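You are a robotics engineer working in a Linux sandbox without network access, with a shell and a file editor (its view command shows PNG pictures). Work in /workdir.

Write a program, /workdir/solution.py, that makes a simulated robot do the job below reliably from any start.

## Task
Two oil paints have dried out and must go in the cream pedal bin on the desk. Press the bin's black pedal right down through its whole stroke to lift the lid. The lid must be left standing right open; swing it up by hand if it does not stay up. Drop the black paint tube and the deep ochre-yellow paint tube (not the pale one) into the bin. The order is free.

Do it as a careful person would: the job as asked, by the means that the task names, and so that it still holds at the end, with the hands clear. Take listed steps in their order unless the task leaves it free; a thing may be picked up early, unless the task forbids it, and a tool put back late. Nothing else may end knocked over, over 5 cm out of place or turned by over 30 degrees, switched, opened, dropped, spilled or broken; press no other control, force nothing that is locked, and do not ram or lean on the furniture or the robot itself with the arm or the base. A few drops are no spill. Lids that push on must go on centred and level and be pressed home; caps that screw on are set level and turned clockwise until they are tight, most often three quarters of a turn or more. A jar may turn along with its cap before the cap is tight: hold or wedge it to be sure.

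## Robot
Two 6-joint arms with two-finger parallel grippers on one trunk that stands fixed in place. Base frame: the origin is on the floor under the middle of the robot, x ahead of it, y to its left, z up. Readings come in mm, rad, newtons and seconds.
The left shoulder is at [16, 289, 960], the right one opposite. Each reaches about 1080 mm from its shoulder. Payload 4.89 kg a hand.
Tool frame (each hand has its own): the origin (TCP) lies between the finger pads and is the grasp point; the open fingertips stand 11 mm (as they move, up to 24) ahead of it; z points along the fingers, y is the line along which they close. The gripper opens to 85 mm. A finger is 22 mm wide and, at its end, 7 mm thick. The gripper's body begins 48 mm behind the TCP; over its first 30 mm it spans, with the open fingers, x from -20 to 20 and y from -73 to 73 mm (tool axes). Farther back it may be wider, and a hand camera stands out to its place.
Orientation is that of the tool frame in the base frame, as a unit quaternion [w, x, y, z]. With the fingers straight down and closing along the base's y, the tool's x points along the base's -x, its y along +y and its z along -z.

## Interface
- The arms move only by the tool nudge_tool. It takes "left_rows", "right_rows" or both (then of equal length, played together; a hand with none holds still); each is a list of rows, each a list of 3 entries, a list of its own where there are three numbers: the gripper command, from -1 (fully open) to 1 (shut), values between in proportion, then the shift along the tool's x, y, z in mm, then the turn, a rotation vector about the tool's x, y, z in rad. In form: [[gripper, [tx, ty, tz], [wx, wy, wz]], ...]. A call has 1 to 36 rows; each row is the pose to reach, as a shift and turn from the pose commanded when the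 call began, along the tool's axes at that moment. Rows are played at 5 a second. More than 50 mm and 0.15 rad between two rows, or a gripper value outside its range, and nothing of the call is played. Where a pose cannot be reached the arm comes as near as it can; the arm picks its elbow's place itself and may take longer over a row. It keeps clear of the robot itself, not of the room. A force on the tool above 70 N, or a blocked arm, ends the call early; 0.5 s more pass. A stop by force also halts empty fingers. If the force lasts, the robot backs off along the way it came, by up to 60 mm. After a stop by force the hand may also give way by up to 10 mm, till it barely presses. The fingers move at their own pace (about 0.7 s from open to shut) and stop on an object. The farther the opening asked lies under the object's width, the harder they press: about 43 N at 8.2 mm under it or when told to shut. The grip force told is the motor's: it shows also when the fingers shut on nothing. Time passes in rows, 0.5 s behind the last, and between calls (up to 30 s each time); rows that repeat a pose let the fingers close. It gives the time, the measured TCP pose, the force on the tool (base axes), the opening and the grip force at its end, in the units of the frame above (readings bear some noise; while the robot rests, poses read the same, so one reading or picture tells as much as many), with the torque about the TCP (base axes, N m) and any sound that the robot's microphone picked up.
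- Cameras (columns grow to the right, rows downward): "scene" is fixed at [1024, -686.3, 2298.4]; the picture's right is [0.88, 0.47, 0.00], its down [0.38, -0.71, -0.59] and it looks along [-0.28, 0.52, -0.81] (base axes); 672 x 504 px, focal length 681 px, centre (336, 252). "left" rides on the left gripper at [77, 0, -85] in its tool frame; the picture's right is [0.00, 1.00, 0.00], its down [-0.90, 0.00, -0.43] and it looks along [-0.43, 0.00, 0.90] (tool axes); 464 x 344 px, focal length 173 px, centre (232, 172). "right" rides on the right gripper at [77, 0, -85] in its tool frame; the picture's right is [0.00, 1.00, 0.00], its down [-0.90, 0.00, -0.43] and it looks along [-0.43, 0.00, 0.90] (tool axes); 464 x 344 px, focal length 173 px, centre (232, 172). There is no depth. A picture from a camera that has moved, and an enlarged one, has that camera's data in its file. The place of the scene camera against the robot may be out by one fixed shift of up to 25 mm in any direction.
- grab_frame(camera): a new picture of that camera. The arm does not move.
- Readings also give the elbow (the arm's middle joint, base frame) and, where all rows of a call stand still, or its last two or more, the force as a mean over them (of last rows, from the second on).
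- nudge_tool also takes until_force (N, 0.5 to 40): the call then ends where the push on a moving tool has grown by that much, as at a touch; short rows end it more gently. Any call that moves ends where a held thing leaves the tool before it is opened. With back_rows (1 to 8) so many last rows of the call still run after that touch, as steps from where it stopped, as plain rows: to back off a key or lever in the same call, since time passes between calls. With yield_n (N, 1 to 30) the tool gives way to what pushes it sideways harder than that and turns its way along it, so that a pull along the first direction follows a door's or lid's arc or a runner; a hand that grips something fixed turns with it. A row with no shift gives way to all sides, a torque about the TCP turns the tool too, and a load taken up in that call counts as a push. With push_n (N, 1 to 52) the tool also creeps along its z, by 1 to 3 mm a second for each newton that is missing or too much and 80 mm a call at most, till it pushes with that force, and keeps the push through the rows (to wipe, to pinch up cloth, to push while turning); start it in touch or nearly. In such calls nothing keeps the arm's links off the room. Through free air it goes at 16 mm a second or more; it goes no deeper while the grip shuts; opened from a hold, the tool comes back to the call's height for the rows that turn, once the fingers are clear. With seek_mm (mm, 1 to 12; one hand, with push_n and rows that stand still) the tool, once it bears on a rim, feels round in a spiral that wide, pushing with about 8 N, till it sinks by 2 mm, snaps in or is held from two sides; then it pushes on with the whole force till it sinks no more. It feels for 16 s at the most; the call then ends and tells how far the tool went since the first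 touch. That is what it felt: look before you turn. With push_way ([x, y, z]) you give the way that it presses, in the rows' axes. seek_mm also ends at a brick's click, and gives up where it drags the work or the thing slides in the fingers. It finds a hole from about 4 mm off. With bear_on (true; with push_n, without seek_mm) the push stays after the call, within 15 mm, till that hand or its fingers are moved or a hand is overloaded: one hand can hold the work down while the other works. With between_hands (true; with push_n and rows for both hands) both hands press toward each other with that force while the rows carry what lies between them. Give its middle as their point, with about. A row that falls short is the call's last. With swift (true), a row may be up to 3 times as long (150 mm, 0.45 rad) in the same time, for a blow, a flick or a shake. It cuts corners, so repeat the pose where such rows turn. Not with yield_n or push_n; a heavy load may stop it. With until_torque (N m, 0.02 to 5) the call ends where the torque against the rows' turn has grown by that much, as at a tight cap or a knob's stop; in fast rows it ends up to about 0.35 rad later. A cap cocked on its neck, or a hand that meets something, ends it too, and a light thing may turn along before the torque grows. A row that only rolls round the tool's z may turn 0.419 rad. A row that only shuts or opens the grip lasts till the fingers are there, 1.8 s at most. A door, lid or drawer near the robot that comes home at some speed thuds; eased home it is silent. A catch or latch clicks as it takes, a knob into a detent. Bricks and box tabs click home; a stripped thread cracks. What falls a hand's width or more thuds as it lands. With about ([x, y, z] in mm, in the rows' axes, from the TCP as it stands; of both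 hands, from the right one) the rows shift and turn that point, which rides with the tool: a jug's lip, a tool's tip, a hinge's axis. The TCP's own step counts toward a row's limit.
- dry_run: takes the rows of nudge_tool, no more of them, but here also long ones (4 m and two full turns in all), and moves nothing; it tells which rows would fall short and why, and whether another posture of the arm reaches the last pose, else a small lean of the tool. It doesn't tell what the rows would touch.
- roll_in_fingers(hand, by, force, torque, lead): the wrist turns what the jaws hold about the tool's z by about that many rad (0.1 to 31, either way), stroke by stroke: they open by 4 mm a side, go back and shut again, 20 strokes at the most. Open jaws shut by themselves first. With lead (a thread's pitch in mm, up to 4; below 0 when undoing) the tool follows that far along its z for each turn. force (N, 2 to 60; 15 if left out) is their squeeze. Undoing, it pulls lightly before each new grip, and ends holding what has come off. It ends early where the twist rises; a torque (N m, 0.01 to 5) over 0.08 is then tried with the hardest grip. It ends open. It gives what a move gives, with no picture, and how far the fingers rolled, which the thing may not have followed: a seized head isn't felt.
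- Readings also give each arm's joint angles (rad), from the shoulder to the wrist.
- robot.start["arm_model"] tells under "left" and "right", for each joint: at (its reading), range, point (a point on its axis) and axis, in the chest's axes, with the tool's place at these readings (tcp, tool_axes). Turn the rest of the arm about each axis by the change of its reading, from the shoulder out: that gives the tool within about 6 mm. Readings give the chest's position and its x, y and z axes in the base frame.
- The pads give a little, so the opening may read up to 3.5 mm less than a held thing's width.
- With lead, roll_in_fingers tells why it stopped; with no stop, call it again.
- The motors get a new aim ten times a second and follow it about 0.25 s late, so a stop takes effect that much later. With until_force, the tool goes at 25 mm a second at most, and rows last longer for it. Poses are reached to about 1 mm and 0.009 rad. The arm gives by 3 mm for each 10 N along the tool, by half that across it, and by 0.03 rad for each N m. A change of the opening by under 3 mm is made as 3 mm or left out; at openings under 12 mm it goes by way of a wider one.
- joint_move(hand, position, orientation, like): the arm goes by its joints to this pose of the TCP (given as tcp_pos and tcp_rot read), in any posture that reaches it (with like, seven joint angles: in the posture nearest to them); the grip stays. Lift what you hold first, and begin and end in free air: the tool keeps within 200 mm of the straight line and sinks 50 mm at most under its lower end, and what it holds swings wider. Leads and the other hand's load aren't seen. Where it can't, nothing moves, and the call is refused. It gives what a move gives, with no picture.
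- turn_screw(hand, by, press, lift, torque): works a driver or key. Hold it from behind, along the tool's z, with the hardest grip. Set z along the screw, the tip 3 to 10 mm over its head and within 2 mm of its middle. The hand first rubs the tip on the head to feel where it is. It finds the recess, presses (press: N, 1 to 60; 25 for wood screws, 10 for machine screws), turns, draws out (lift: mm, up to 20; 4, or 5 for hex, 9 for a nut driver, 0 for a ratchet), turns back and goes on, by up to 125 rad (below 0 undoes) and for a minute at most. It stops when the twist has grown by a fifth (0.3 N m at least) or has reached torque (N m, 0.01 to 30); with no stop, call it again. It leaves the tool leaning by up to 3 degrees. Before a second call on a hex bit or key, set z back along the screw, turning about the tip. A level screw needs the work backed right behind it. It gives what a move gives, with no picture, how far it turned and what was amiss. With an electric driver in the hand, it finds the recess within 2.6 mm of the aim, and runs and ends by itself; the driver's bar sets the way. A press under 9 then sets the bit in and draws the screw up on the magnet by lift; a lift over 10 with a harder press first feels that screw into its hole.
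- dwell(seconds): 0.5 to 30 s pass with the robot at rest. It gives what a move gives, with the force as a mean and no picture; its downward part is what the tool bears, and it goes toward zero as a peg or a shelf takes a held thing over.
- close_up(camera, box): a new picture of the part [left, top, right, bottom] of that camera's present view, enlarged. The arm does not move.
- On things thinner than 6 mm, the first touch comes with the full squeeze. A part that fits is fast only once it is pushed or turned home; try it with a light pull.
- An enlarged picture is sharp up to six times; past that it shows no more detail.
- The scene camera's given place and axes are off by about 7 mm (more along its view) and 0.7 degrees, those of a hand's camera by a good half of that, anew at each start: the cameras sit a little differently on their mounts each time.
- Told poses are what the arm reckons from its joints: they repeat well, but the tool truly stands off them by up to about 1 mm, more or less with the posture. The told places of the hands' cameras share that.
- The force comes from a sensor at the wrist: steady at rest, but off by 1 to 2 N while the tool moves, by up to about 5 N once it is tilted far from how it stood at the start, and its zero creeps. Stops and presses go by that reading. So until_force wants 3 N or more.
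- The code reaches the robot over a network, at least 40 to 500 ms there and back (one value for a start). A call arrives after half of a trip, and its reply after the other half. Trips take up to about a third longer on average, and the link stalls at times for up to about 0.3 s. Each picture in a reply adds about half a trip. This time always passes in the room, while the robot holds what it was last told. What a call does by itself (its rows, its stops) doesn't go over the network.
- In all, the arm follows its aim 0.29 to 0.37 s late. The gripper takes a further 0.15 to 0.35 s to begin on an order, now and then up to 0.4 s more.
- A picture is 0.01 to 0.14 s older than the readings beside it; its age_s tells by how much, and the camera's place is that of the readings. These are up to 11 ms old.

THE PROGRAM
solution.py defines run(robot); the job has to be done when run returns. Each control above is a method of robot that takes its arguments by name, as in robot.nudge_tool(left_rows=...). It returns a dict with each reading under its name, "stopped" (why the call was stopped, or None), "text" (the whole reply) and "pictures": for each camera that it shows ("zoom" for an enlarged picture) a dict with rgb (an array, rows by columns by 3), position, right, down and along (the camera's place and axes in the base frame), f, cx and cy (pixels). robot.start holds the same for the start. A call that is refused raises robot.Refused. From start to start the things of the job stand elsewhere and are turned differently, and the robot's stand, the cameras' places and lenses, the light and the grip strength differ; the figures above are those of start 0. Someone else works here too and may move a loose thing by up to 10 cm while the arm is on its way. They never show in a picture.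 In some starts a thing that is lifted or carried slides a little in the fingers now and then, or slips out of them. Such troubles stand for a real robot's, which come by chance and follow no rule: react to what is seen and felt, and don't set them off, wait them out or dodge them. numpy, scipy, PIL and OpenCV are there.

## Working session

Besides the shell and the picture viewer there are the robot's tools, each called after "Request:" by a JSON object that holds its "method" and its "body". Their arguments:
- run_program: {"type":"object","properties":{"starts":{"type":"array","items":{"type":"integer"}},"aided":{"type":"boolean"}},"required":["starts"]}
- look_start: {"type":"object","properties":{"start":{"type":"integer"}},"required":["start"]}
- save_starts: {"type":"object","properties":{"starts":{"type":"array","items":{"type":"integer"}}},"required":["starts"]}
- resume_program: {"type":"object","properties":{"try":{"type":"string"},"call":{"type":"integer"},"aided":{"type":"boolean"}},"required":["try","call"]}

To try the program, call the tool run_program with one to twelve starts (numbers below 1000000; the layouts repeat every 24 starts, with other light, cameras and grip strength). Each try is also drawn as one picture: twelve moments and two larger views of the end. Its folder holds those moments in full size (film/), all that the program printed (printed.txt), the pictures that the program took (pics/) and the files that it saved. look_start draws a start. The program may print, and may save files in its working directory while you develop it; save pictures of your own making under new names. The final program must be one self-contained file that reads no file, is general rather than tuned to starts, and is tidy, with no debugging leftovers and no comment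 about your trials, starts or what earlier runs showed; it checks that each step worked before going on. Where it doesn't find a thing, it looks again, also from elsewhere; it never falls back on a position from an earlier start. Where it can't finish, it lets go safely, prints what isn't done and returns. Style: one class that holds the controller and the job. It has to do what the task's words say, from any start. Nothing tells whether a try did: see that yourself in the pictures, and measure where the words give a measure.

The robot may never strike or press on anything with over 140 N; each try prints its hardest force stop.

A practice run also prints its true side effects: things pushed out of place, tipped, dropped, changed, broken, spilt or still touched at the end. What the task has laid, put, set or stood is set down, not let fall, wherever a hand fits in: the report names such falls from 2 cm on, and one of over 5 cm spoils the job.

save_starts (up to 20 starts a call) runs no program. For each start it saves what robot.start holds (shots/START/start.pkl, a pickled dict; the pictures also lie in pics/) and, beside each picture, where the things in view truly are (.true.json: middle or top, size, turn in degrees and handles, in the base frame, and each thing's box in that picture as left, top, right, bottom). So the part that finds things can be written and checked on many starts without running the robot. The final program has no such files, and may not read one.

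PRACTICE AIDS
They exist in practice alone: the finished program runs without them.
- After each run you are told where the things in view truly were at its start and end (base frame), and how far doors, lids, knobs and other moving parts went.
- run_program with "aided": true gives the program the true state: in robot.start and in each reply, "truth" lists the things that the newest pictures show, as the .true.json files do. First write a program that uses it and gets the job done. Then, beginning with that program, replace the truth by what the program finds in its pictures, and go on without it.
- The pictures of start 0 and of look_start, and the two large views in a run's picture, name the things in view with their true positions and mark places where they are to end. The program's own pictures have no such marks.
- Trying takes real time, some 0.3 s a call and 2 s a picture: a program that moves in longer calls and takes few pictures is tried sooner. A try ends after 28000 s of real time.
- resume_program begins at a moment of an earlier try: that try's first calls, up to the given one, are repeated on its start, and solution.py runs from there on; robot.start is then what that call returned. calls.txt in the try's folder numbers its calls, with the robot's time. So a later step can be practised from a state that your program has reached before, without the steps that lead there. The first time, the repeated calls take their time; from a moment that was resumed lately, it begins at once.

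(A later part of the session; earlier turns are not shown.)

View /workdir/dev/sheet0.png

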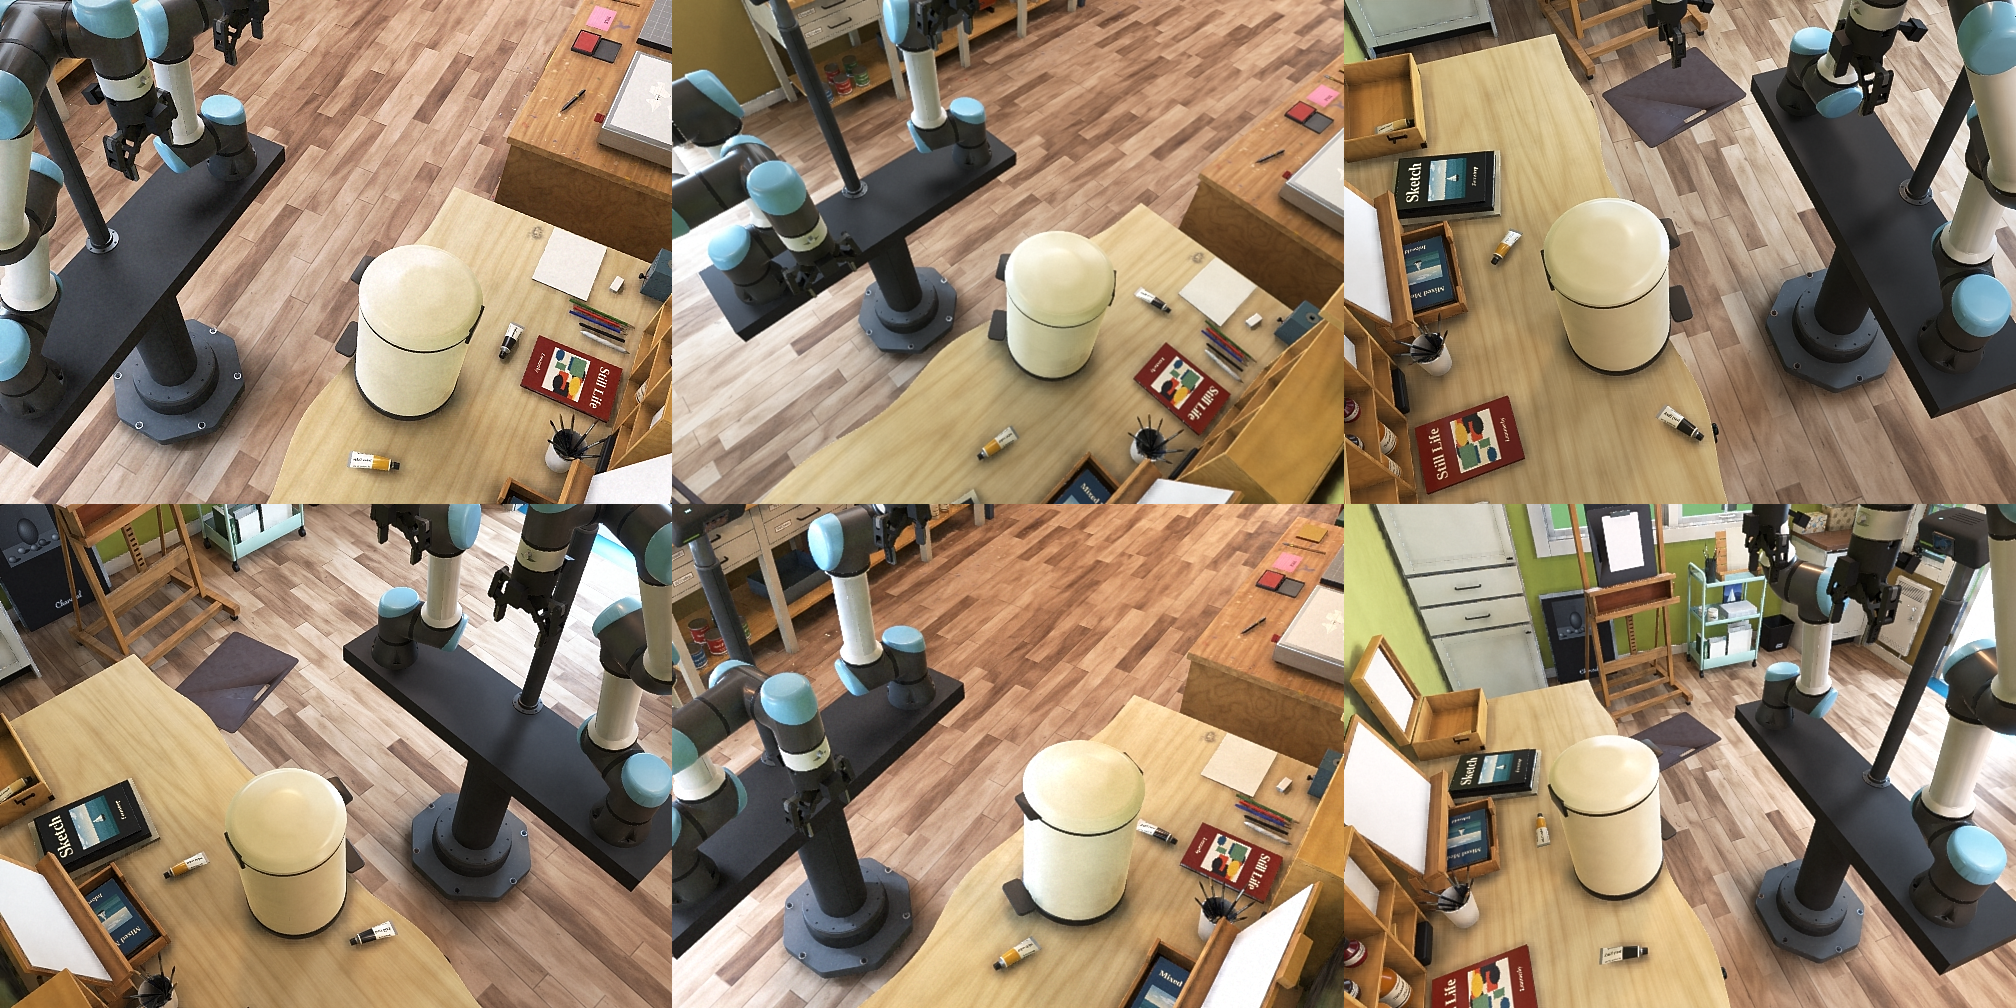

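View /workdir/dev/sheet1.png

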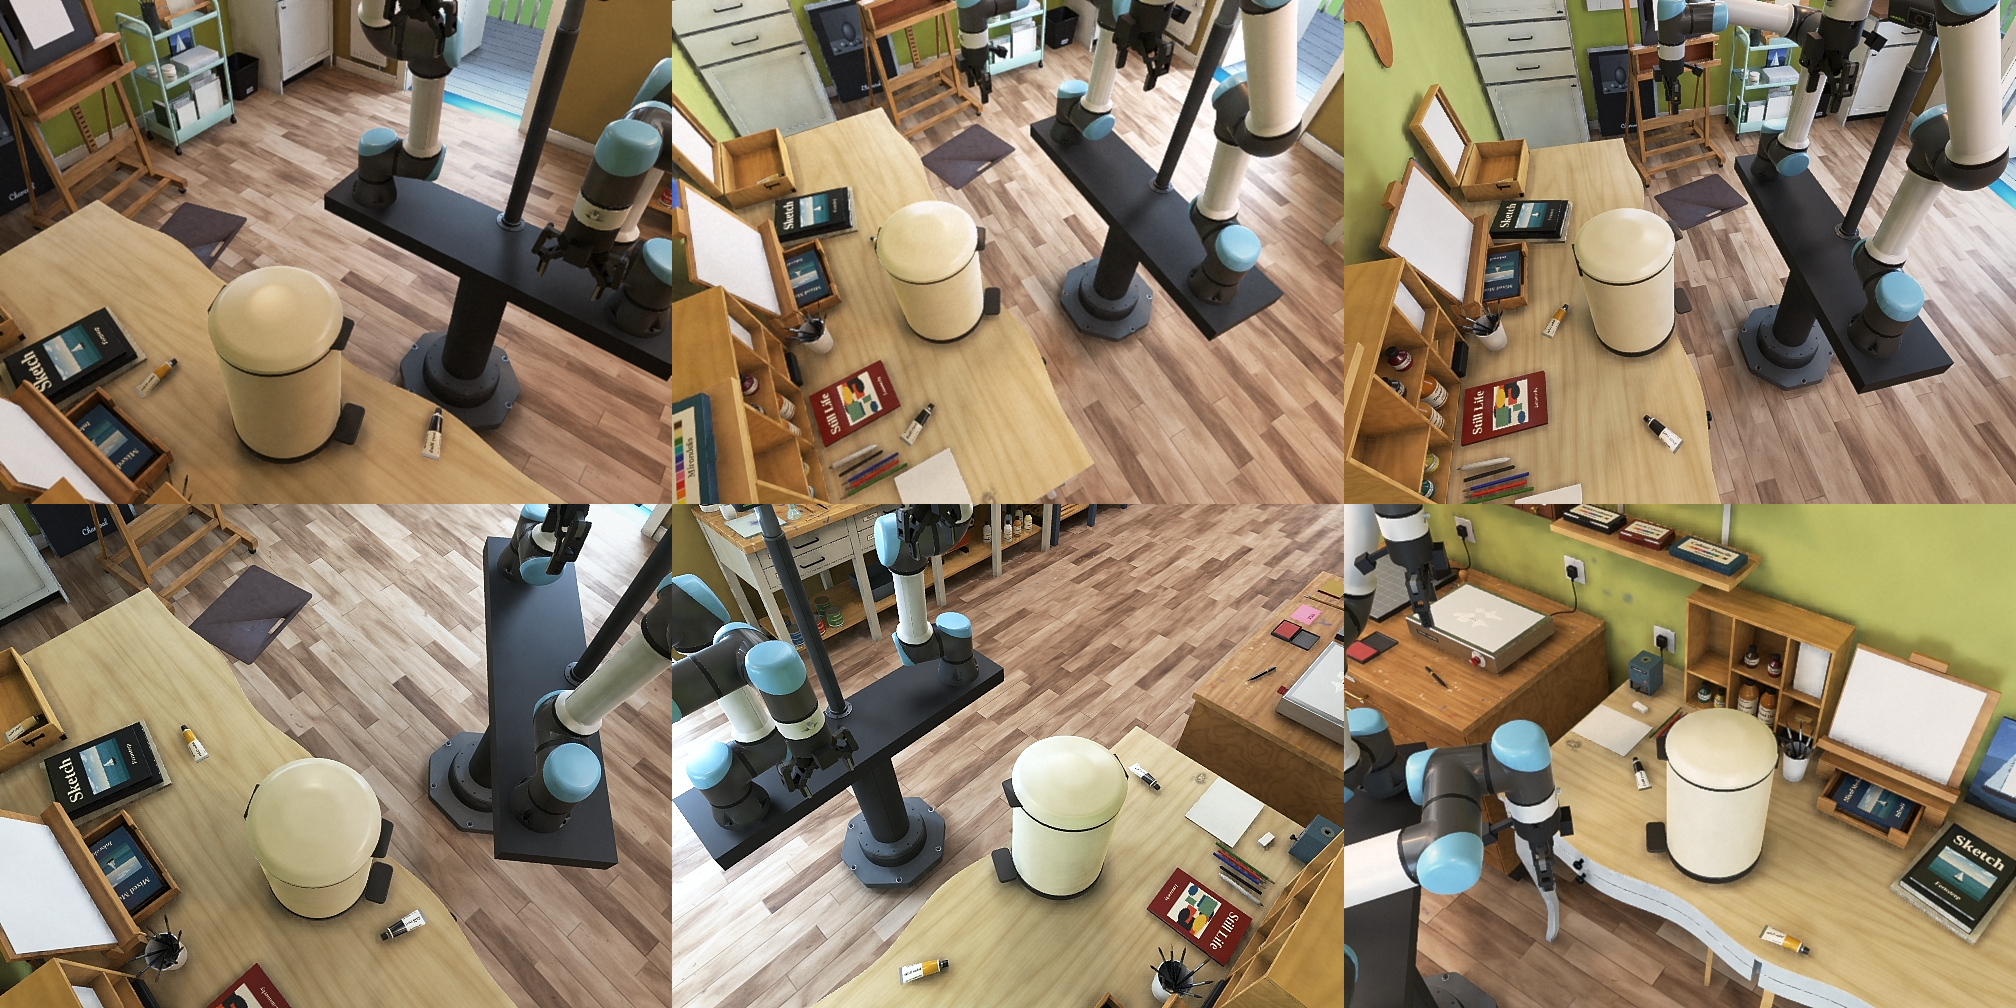

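View /workdir/dev/sheet2.png

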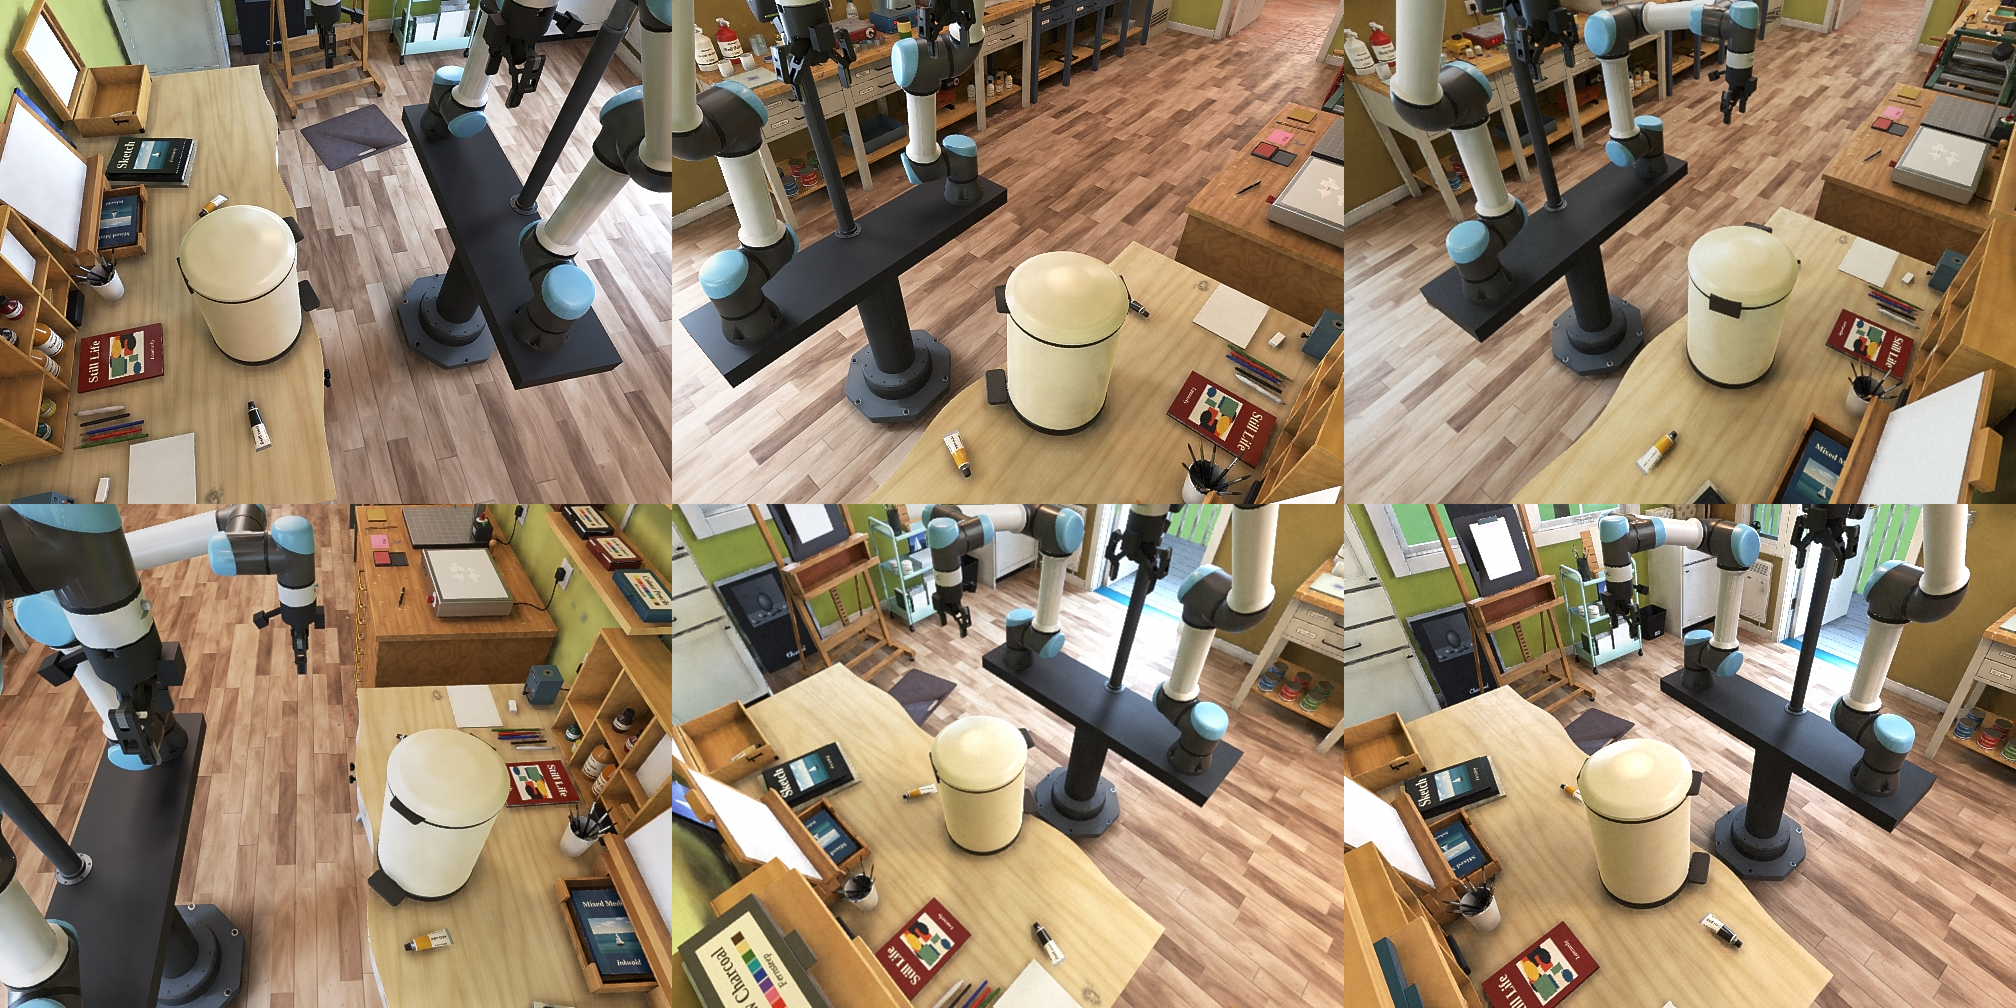

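View /workdir/dev/sheet3.png

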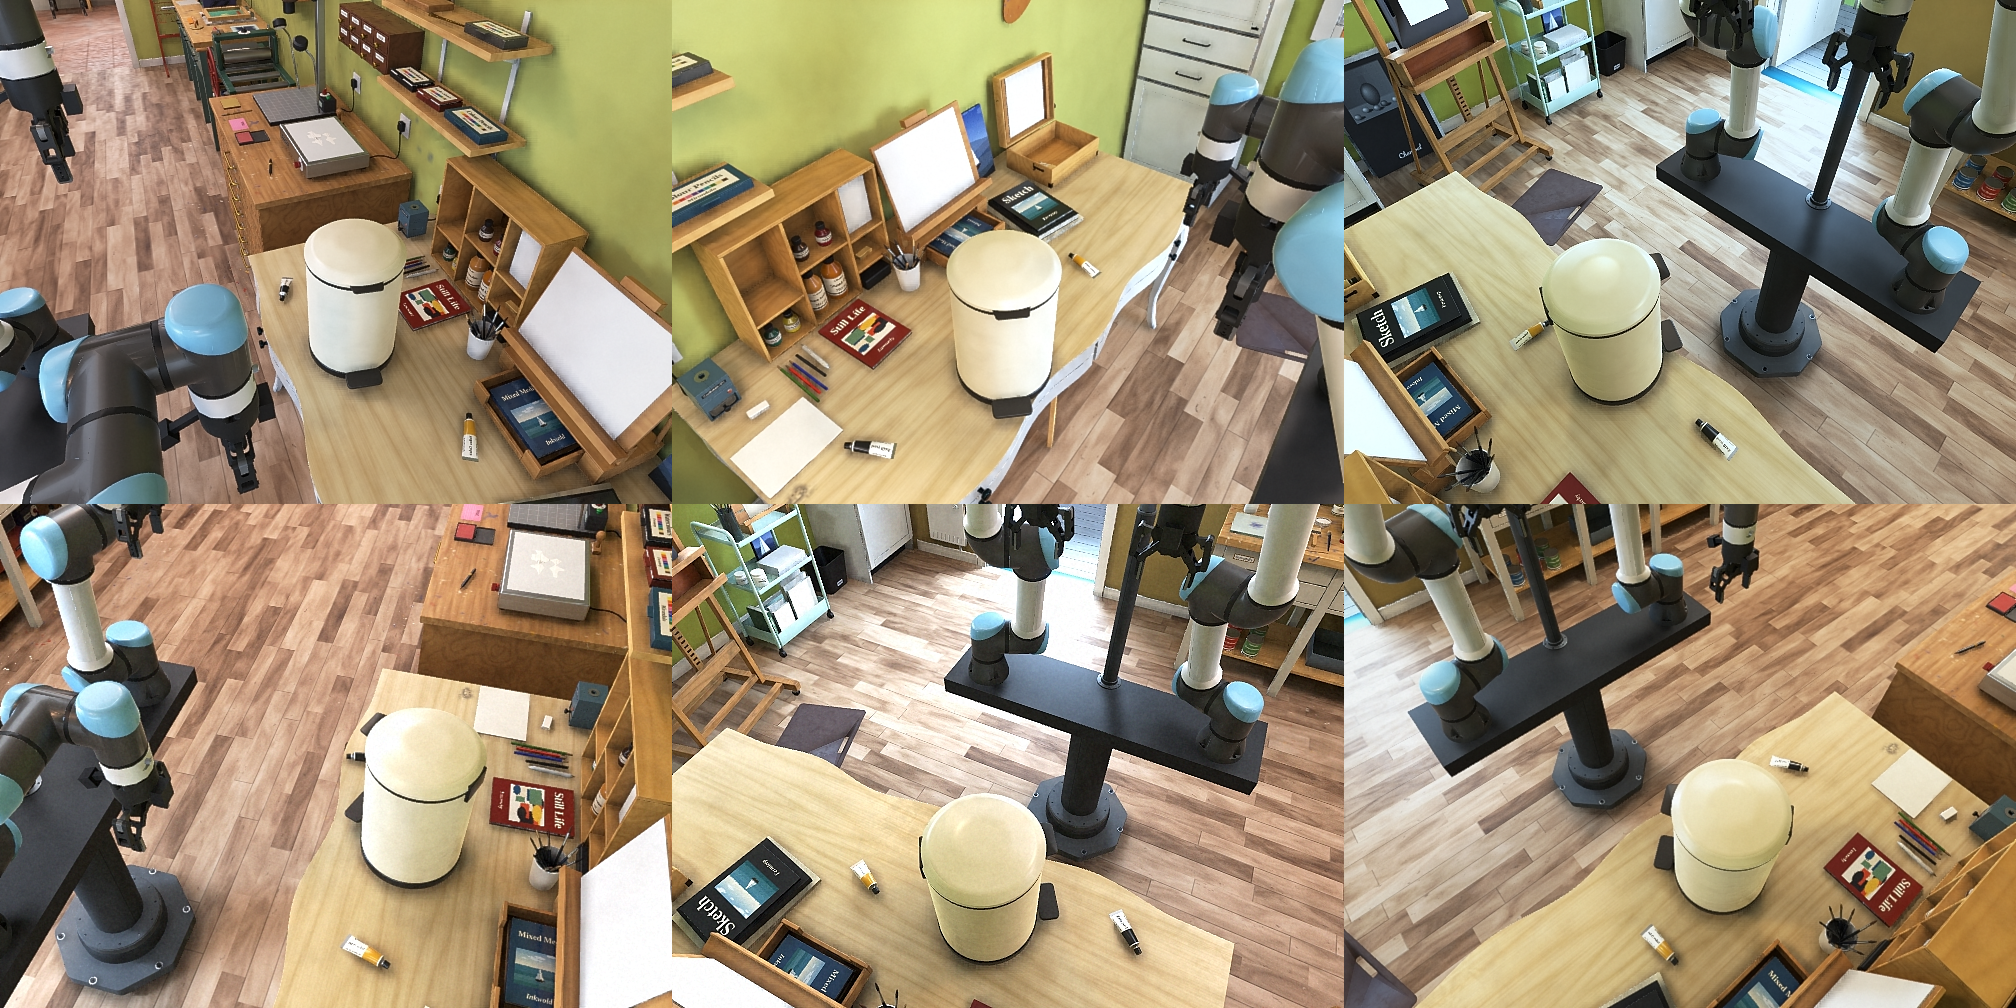

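```bash
cd /workdir; cat > dev/base.py <<'E'
import numpy as np, pickle, time
from scipy.spatial.transform import Rotation as Rot
def quat2R(q): return Rot.from_quat([q[1],q[2],q[3],q[0]]).as_matrix()
def unit(v): v=np.asarray(v,float); return v/np.linalg.norm(v)
def frame(z,x):
    z=unit(z); x=np.asarray(x,float); x=unit(x-z*(x@z)); return np.column_stack([x,np.cross(z,x),z])
class B:
    def __init__(s,robot):
        s.r=robot; s.last=robot.start; s.g={'left':-1,'right':-1}
    def pose(s,h): return np.array(s.last[h+'_tcp_pos']),quat2R(s.last[h+'_tcp_rot'])
    def go(s,h,p,R=None,g=None,step=40,hold=0,**kw):
        p0,R0=s.pose(h)
        if R is None: R=R0
        if g is not None: s.g[h]=g
        d=R0.T@(np.asarray(p,float)-p0); w=Rot.from_matrix(R0.T@R).as_rotvec()
        n=int(max(1,np.ceil(np.linalg.norm(d)/step),np.ceil(np.linalg.norm(w)/0.13)))
        rows=[[s.g[h],list(d*k/n),list(w*k/n)] for k in range(1,n+1)]
        rows+= [rows[-1]]*hold
        t=time.time()
        s.last=s.r.nudge_tool(**{h+'_rows':rows},**kw)
        p1,_=s.pose(h)
        print('go',h,np.round(p),'err',np.round(p1-p,1),'F',s.last[h+'_wrist_force'],'stop',s.last['stopped'],'t',s.last['time_s'],list(s.last.get('pictures',{})),round(time.time()-t,1))
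        return s.last
    def truth(s):
        t=s.last.get('truth'); 
        if isinstance(t,dict): t=t.get('things',t)
        return t
    def state(s):
        try: print('   ',[(t['name'],t.get('now'),t['centre']) for t in s.truth()])
        except Exception as e: print('truth?',e,s.last.get('truth'))
E
cat dev/base.py > solution.py; cat >> solution.py <<'E'
def run(robot):
    b=B(robot)
    print(robot.start['truth'])
    T={t['name']:t for t in b.truth()}
    c=np.array(T['rag bin']['centre']);hd=np.array(T['rag bin pedal']['handles'][0])
    u=unit([*(hd-c)[:2],0])
    a=np.radians(25)
    z=-u*np.sin(a)+np.array([0,0,-np.cos(a)])
    R=frame(z,u)
    h='left'
    robot.close_up(camera='scene',box=[60,30,220,190])
    robot.close_up(camera='scene',box=[320,230,500,430])
    b.go(h,hd+u*150+[0,0,330],R,g=1)
    print(b.last['text'])
    b.go(h,hd+u*5+[0,0,60],R,g=1)
    robot.close_up(camera='scene',box=[200,150,500,430])
    b.go(h,hd+u*5+[0,0,0],R,step=10,until_force=4);b.state()
    print(b.last['text'])
    p0,_=b.pose(h)
    for k in range(1,14):
        b.go(h,p0-[0,0,3*k],R,hold=2);b.last=robot.grab_frame(camera='scene') if k in(3,6,9) else b.last;b.state()
        if b.last[h+'_wrist_force'][2]>45:break
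    robot.close_up(camera='scene',box=[300,130,600,430])
    b.go(h,p0+[0,0,30],R,step=5,hold=2);b.state()
    b.last=robot.dwell(seconds=3);b.state()
    b.last=robot.grab_frame(camera='scene');b.state()
    print(b.last['text'])
E
```

```text
(no output)
```

Request:
{"method": "run_program", "body": {"starts": [0], "aided": true}}

```text
start 0: the program crashed; ended at 14 s after 10 calls; force stops 0; side effects: rag bin pedal is still touched; picture: runs/003_start0/film.png
truly, at the start (base frame, mm): rag bin pedal middle [660.0, 50.0, 819.0], turned to -0.0 degrees (shut 0.0, open 6.0); rag bin lid middle [809.0, 50.0, 1143.0], turned to -0.0 degrees (shut 0.0, open 94.0); oil paint tube middle [1004.0, 254.0, 792.0], turned 88.0 degrees; rag bin middle [810.0, 50.0, 952.0], turned -90.0 degrees; oil paint tube middle [842.0, -187.0, 792.0], turned -162.0 degrees
truly, at the end (base frame, mm): rag bin pedal middle [660.0, 50.0, 810.0], turned to 2.1 degrees (shut 0.0, open 6.0); rag bin lid middle [823.0, 50.0, 1189.0], turned to 21.7 degrees (shut 0.0, open 94.0); oil paint tube middle [1004.0, 254.0, 792.0], turned 88.0 degrees; rag bin middle [810.0, 50.0, 952.0], turned -90.0 degrees; oil paint tube middle [842.0, -187.0, 792.0], turned -162.0 degrees; desk first upper drawer middle [836.0, 190.0, 717.0], slid to 0.0 (shut 0.0, open 336.0); desk first lower drawer middle [836.0, 190.0, 652.0], slid to 0.0 (shut 0.0, open 336.0)
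truly, parts that move: rag bin pedal turns from 0 (shut) to 6 (open) degrees: -0 at the start, -0 to 2.1 on the way, 2.1 at the end; rag bin lid turns from 0 (shut) to 94 (open) degrees: -0 at the start, -0 to 21.7 on the way, 21.7 at the end; desk first upper drawer slides from 0 (shut) to 336 (open) mm: 0 at the start, 0 to 0 on the way, 0 at the end; desk first lower drawer slides from 0 (shut) to 336 (open) mm: 0 at the start, 0 to 0 on the way, 0 at the end
0.1, 0.0, -0.04]
left_opening: 0.0
left_finger_force: 32.9
left_joint angles: [0.428, 0.588, 0.0, 1.791, 2.78, 1.744, 0.393]
left_elbow: [272.1, 316.0, 1313.9]
right_tcp_pos: [363.0, -136.3, 1479.1]
right_tcp_rot: [-0.002, 0.0, 1.0, 0.0]
right_wrist_force: [0.0, -0.2, 0.0]
right_ft_torque: [0.04, 0.0, -0.02]
right_opening: 85.2
right_finger_force: 0.0
right_joint angles: [0.422, 0.316, 0.0, 0.106, 0.421, 1.569, 0.422]
right_elbow: [177.8, -359.3, 1364.0]
left joints allow a turn about the tool's z of: [3.316, -2.618]
chest position: [-0.2, 0.0, 960.1]
chest axes: [[1.0, 0.0, 0.0], [0.0, 1.0, 0.0], [0.0, 0.0, 1.0]]
stopped in row 5 (left hand): the force on the tool changed by as much as was asked; the commanded pose now lies on the row's line, as far along as the tool got
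go left [652.  49. 847.] err [0.  0.1 2.9] F [-0.5, 1.4, 4.8] stop None t 10.2 [] 9.6
    [('rag bin pedal', 0.0, [660.0, 50.0, 819.0]), ('rag bin lid', -0.0, [809.0, 50.0, 1143.0]), ('oil paint tube', None, [1004.0, 254.0, 792.0]), ('rag bin', None, [810.0, 50.0, 952.0]), ('oil paint tube', None, [842.0, -187.0, 792.0]), ('desk first upper drawer', 0.0, [836.0, 190.0, 717.0]), ('desk first lower drawer', 0.0, [836.0, 190.0, 652.0])]
go left [652.  49. 844.] err [-0.1 -0.1  3.3] F [-1.4, 2.2, 12.4] stop None t 11.6 [] 7.9
    [('rag bin pedal', 0.5, [660.0, 50.0, 817.0]), ('rag bin lid', 5.5, [811.0, 50.0, 1155.0]), ('oil paint tube', None, [1004.0, 254.0, 792.0]), ('rag bin', None, [810.0, 50.0, 952.0]), ('oil paint tube', None, [842.0, -187.0, 792.0]), ('desk first upper drawer', 0.0, [836.0, 190.0, 717.0]), ('desk first lower drawer', 0.0, [836.0, 190.0, 652.0])]
go left [652.  49. 841.] err [-0.3 -0.2 -0.2] F [-3.0, 1.6, 11.2] stop None t 13.1 [] 10.5
    [('rag bin pedal', 2.1, [660.0, 50.0, 810.0]), ('rag bin lid', 21.6, [823.0, 50.0, 1189.0]), ('oil paint tube', None, [1004.0, 254.0, 792.0]), ('rag bin', None, [810.0, 50.0, 952.0]), ('oil paint tube', None, [842.0, -187.0, 792.0]), ('desk first upper drawer', 0.0, [836.0, 190.0, 717.0]), ('desk first lower drawer', 0.0, [836.0, 190.0, 652.0])]
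Traceback (most recent call last):
  File "solution.py", line 52, in run
    if b.last[h+'_wrist_force'][2]>45:break
       ~~~~~~^^^^^^^^^^^^^^^^^^
KeyError: 'left_wrist_force'
```

```bash
cd /workdir; ls -R runs/003_start0; cat runs/003_start0/calls.txt | cut -c1-200; grep -n '^go' runs/003_start0/printed.txt
```

```text
runs/003_start0:
calls.txt
film
film.png
pics
printed.txt
solution.py

runs/003_start0/film:
00_0s.png
01_0s.png
02_6s.png
03_6s.png
04_6s.png
05_12s.png
06_12s.png
07_13s.png
08_13s.png
09_13s.png
10_14s.png
11_14s.png

runs/003_start0/pics:
000_left.json
000_left.png
000_right.json
000_right.png
000_scene.json
000_scene.png
001_zoom.json
001_zoom.png
002_zoom.json
002_zoom.png
006_zoom.json
006_zoom.png
012_scene.json
012_scene.png
1 0.1 s close_up
2 0.5 s close_up
3 3.5 s nudge_tool
4 5.9 s nudge_tool
5 6.1 s close_up
6 8.7 s nudge_tool
7 10.2 s nudge_tool
8 11.6 s nudge_tool
9 13.1 s nudge_tool
10 13.3 s grab_frame
2:go left [ 507.   50. 1154.] err [-0.3  0.6  1. ] F [0.4, 0.8, -1.2] stop None t 3.5 [] 14.1
23:go left [652.  50. 884.] err [ 0.2 -2.2 -1. ] F [0.9, 0.4, -0.7] stop None t 5.9 [] 14.2
24:go left [652.  50. 824.] err [-0.2 -1.  26.4] F [0.4, 0.7, 0.0] stop stopped in row 5 (left hand): the force on the tool changed by as much as was asked; the commanded pose now lies on the row's line, as far along as the tool got t 8.7 [] 15.6
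47:go left [652.  49. 847.] err [0.  0.1 2.9] F [-0.5, 1.4, 4.8] stop None t 10.2 [] 9.6
49:go left [652.  49. 844.] err [-0.1 -0.1  3.3] F [-1.4, 2.2, 12.4] stop None t 11.6 [] 7.9
51:go left [652.  49. 841.] err [-0.3 -0.2 -0.2] F [-3.0, 1.6, 11.2] stop None t 13.1 [] 10.5
```

View /workdir/runs/003_start0/film.png

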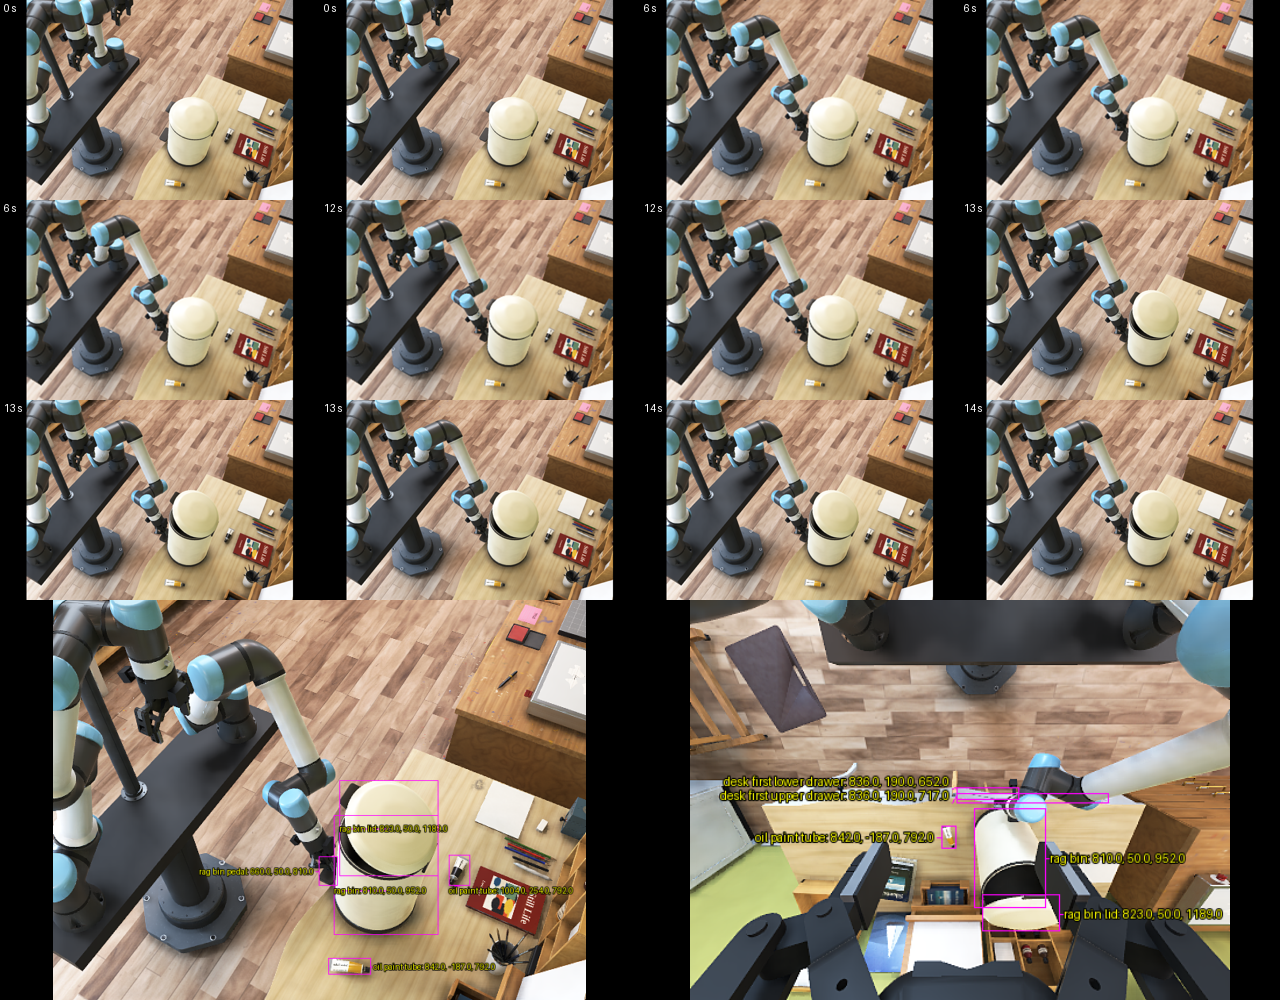

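```bash
cd /workdir; cat dev/base.py > solution.py; cat >> solution.py <<'E'
def run(robot):
    b=B(robot);h='left';b.g[h]=1
    p0,R=b.pose(h)
    for k in range(1,14):
        b.go(h,p0-[0,0,3*k],R,hold=2);b.state()
        if b.last[h+'_wrist_force'][2]>35:break
    robot.close_up(camera='scene',box=[300,130,600,430])
    robot.grab_frame(camera='right');robot.grab_frame(camera='left')
    b.go(h,p0+[0,0,30],R,step=5,hold=2);b.state()
    b.last=robot.dwell(seconds=1);b.state()
    print(b.last['text'])
E
```

```text
(no output)
```

Request:
{"method": "resume_program", "body": {"try": "runs/003_start0", "call": 9, "aided": true}}

```text
start 0: the program ran to its end; ended at 34 s after 15 calls; force stops 0; side effects: rag bin pedal is still touched; picture: runs/004_start0/film.png
truly, at the start (base frame, mm): rag bin pedal middle [660.0, 50.0, 819.0], turned to -0.0 degrees (shut 0.0, open 6.0); rag bin lid middle [809.0, 50.0, 1143.0], turned to -0.0 degrees (shut 0.0, open 94.0); oil paint tube middle [1004.0, 254.0, 792.0], turned 88.0 degrees; rag bin middle [810.0, 50.0, 952.0], turned -90.0 degrees; oil paint tube middle [842.0, -187.0, 792.0], turned -162.0 degrees
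truly, at the end (base frame, mm): rag bin pedal middle [660.0, 50.0, 819.0], turned to 0.0 degrees (shut 0.0, open 6.0); rag bin lid middle [809.0, 50.0, 1143.0], turned to -0.0 degrees (shut 0.0, open 94.0); oil paint tube middle [1004.0, 254.0, 792.0], turned 88.0 degrees; rag bin middle [810.0, 50.0, 952.0], turned -90.0 degrees; oil paint tube middle [842.0, -187.0, 792.0], turned -162.0 degrees; desk first upper drawer middle [836.0, 190.0, 717.0], slid to 0.0 (shut 0.0, open 336.0); desk first lower drawer middle [836.0, 190.0, 652.0], slid to 0.0 (shut 0.0, open 336.0)
truly, parts that move: rag bin pedal turns from 0 (shut) to 6 (open) degrees: -0 at the start, -0 to 6.5 on the way, 0 at the end; rag bin lid turns from 0 (shut) to 94 (open) degrees: -0 at the start, -0 to 68.2 on the way, -0 at the end; desk first upper drawer slides from 0 (shut) to 336 (open) mm: 0 at the start, 0 to 0 on the way, 0 at the end; desk first lower drawer slides from 0 (shut) to 336 (open) mm: 0 at the start, 0 to 0 on the way, 0 at the end
, 0.0, [836.0, 190.0, 652.0])]
go left [652.  49. 814.] err [-0.1  0.   6.6] F [-0.6, 3.9, 27.6] stop None t 26.4 [] 8.2
    [('rag bin pedal', 6.5, [661.0, 50.0, 791.0]), ('rag bin lid', 68.2, [901.0, 50.0, 1251.0]), ('oil paint tube', None, [1004.0, 254.0, 792.0]), ('rag bin', None, [810.0, 50.0, 952.0]), ('oil paint tube', None, [842.0, -187.0, 792.0]), ('desk first upper drawer', 0.0, [836.0, 190.0, 717.0]), ('desk first lower drawer', 0.0, [836.0, 190.0, 652.0])]
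go left [652.  49. 811.] err [-0.2 -0.2  9.5] F [-3.8, 7.3, 47.4] stop None t 27.8 [] 7.7
    [('rag bin pedal', 6.5, [661.0, 50.0, 791.0]), ('rag bin lid', 68.2, [901.0, 50.0, 1251.0]), ('oil paint tube', None, [1004.0, 254.0, 792.0]), ('rag bin', None, [810.0, 50.0, 953.0]), ('oil paint tube', None, [842.0, -187.0, 792.0]), ('desk first upper drawer', 0.0, [836.0, 190.0, 717.0]), ('desk first lower drawer', 0.0, [836.0, 190.0, 652.0])]
go left [652.  49. 871.] err [  0.7   0.8 -21.2] F [0.0, 1.2, 3.6] stop None t 32.2 [] 19.0
    [('rag bin pedal', 0.0, [660.0, 50.0, 819.0]), ('rag bin lid', -0.0, [809.0, 50.0, 1143.0]), ('oil paint tube', None, [1004.0, 254.0, 792.0]), ('rag bin', None, [810.0, 50.0, 952.0]), ('oil paint tube', None, [842.0, -187.0, 792.0]), ('desk first upper drawer', 0.0, [836.0, 190.0, 717.0]), ('desk first lower drawer', 0.0, [836.0, 190.0, 652.0])]
    [('rag bin pedal', 0.0, [660.0, 50.0, 819.0]), ('rag bin lid', -0.0, [809.0, 50.0, 1143.0]), ('oil paint tube', None, [1004.0, 254.0, 792.0]), ('rag bin', None, [810.0, 50.0, 952.0]), ('oil paint tube', None, [842.0, -187.0, 792.0]), ('desk first upper drawer', 0.0, [836.0, 190.0, 717.0]), ('desk first lower drawer', 0.0, [836.0, 190.0, 652.0])]
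time_s: 34.0
left_tcp_pos: [652.3, 49.6, 850.2]
left_tcp_rot: [0.207, 0.001, 0.978, 0.001]
left_wrist_force: [0.1, 1.1, 3.7]
left_mean force: [-0.15, 1.26, 3.66]
left_ft_torque: [-0.09, 0.08, -0.06]
left_opening: 0.0
left_finger_force: 32.8
left_joint angles: [0.426, 0.588, 0.0, 1.777, 2.745, 1.74, 0.389]
left_elbow: [272.0, 315.9, 1314.0]
right_tcp_pos: [362.7, -136.1, 1479.1]
right_tcp_rot: [-0.001, 0.0, 1.0, 0.0]
right_wrist_force: [-0.2, -0.1, -0.3]
right_mean force: [-0.13, -0.11, -0.28]
right_ft_torque: [0.02, -0.04, 0.0]
right_opening: 85.2
right_finger_force: 0.1
right_joint angles: [0.422, 0.316, 0.0, 0.106, 0.421, 1.569, 0.422]
right_elbow: [177.8, -359.3, 1364.0]
chest position: [-0.0, 0.1, 960.0]
chest axes: [[1.0, 0.0, 0.0001], [0.0, 1.0, 0.0], [-0.0001, 0.0, 1.0]]
```

View /workdir/runs/003_start0/pics/001_zoom.png

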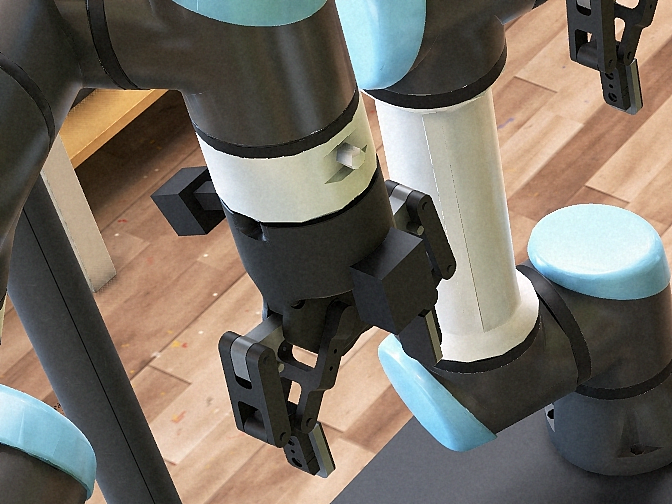

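View /workdir/runs/003_start0/pics/006_zoom.png

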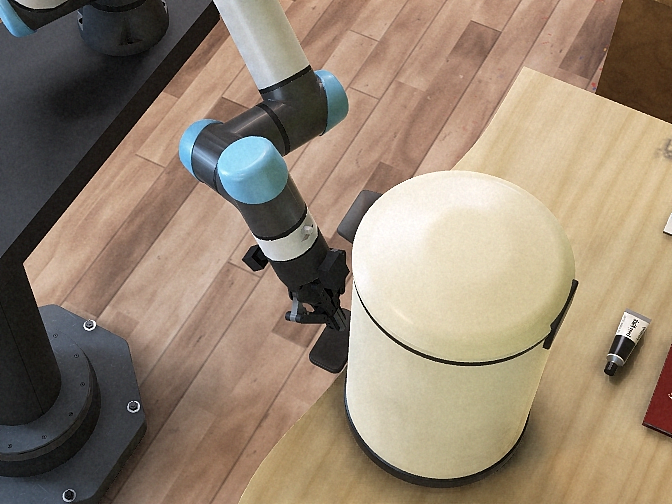

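```bash
cd /workdir; grep -A1 '^go' runs/004_start0/printed.txt | cut -c1-150 | sed "s/('oil.*//"; ls runs/004_start0/pics runs/004_start0/film; cat runs/004_start0/calls.txt
```

```text
go left [652.  49. 838.] err [ 0.1  0.  -0.7] F [-3.1, 1.6, 10.2] stop None t 14.5 [] 8.2
    [('rag bin pedal', 2.8, [660.0, 50.0, 807.0]), ('rag bin lid', 29.6, [832.0, 50.0, 1204.0]), 
go left [652.  49. 835.] err [ 0.   0.2 -0.2] F [-1.1, 2.5, 10.5] stop None t 16.0 [] 7.0
    [('rag bin pedal', 3.4, [660.0, 50.0, 805.0]), ('rag bin lid', 35.5, [841.0, 50.0, 1214.0]), 
go left [652.  49. 832.] err [ 0.2  0.3 -0.4] F [-0.4, 2.4, 9.0] stop None t 17.5 [] 7.8
    [('rag bin pedal', 4.1, [660.0, 50.0, 802.0]), ('rag bin lid', 42.8, [852.0, 50.0, 1225.0]), 
go left [652.  49. 829.] err [ 0.3  0.3 -0.6] F [-0.1, 2.3, 8.0] stop None t 18.9 [] 7.9
    [('rag bin pedal', 4.9, [661.0, 50.0, 798.0]), ('rag bin lid', 50.9, [867.0, 50.0, 1236.0]), 
go left [652.  49. 826.] err [ 0.3 -0.1 -0.8] F [2.4, 3.1, 6.3] stop None t 20.4 [] 8.0
    [('rag bin pedal', 5.5, [661.0, 50.0, 795.0]), ('rag bin lid', 58.0, [880.0, 50.0, 1243.0]), 
go left [652.  49. 823.] err [ 0.1  0.1 -0.1] F [3.1, 0.3, 5.4] stop None t 22.0 [] 8.1
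    [('rag bin pedal', 6.1, [661.0, 50.0, 793.0]), ('rag bin lid', 64.1, [893.0, 50.0, 1249.0]), 
go left [652.  49. 820.] err [ 0.1 -0.2  0.9] F [2.0, 3.0, 7.2] stop None t 23.5 [] 8.2
    [('rag bin pedal', 6.5, [661.0, 50.0, 791.0]), ('rag bin lid', 68.2, [901.0, 50.0, 1251.0]), 
go left [652.  49. 817.] err [0.  0.1 3.8] F [1.5, 1.7, 13.7] stop None t 24.9 [] 9.6
    [('rag bin pedal', 6.5, [661.0, 50.0, 791.0]), ('rag bin lid', 68.2, [901.0, 50.0, 1251.0]), 
go left [652.  49. 814.] err [-0.1  0.   6.6] F [-0.6, 3.9, 27.6] stop None t 26.4 [] 8.2
    [('rag bin pedal', 6.5, [661.0, 50.0, 791.0]), ('rag bin lid', 68.2, [901.0, 50.0, 1251.0]), 
go left [652.  49. 811.] err [-0.2 -0.2  9.5] F [-3.8, 7.3, 47.4] stop None t 27.8 [] 7.7
    [('rag bin pedal', 6.5, [661.0, 50.0, 791.0]), ('rag bin lid', 68.2, [901.0, 50.0, 1251.0]), 
go left [652.  49. 871.] err [  0.7   0.8 -21.2] F [0.0, 1.2, 3.6] stop None t 32.2 [] 19.0
    [('rag bin pedal', 0.0, [660.0, 50.0, 819.0]), ('rag bin lid', -0.0, [809.0, 50.0, 1143.0]), 
runs/004_start0/film:
00_0s.png
01_6s.png
02_6s.png
03_12s.png
04_17s.png
05_17s.png
06_23s.png
07_23s.png
08_29s.png
09_34s.png
10_34s.png
11_34s.png

runs/004_start0/pics:
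025_zoom.json
025_zoom.png
026_right.json
026_right.png
027_left.json
027_left.png
1 0.1 s close_up
2 0.5 s close_up
3 3.5 s nudge_tool
4 5.9 s nudge_tool
5 6.1 s close_up
6 8.7 s nudge_tool
7 10.2 s nudge_tool
8 11.6 s nudge_tool
9 13.1 s nudge_tool
10 14.5 s nudge_tool
11 16.0 s nudge_tool
12 17.5 s nudge_tool
13 18.9 s nudge_tool
14 20.4 s nudge_tool
15 22.0 s nudge_tool
16 23.5 s nudge_tool
17 24.9 s nudge_tool
18 26.4 s nudge_tool
19 27.8 s nudge_tool
20 28.1 s close_up
21 28.4 s grab_frame
22 28.7 s grab_frame
23 32.2 s nudge_tool
24 34.0 s dwell
```

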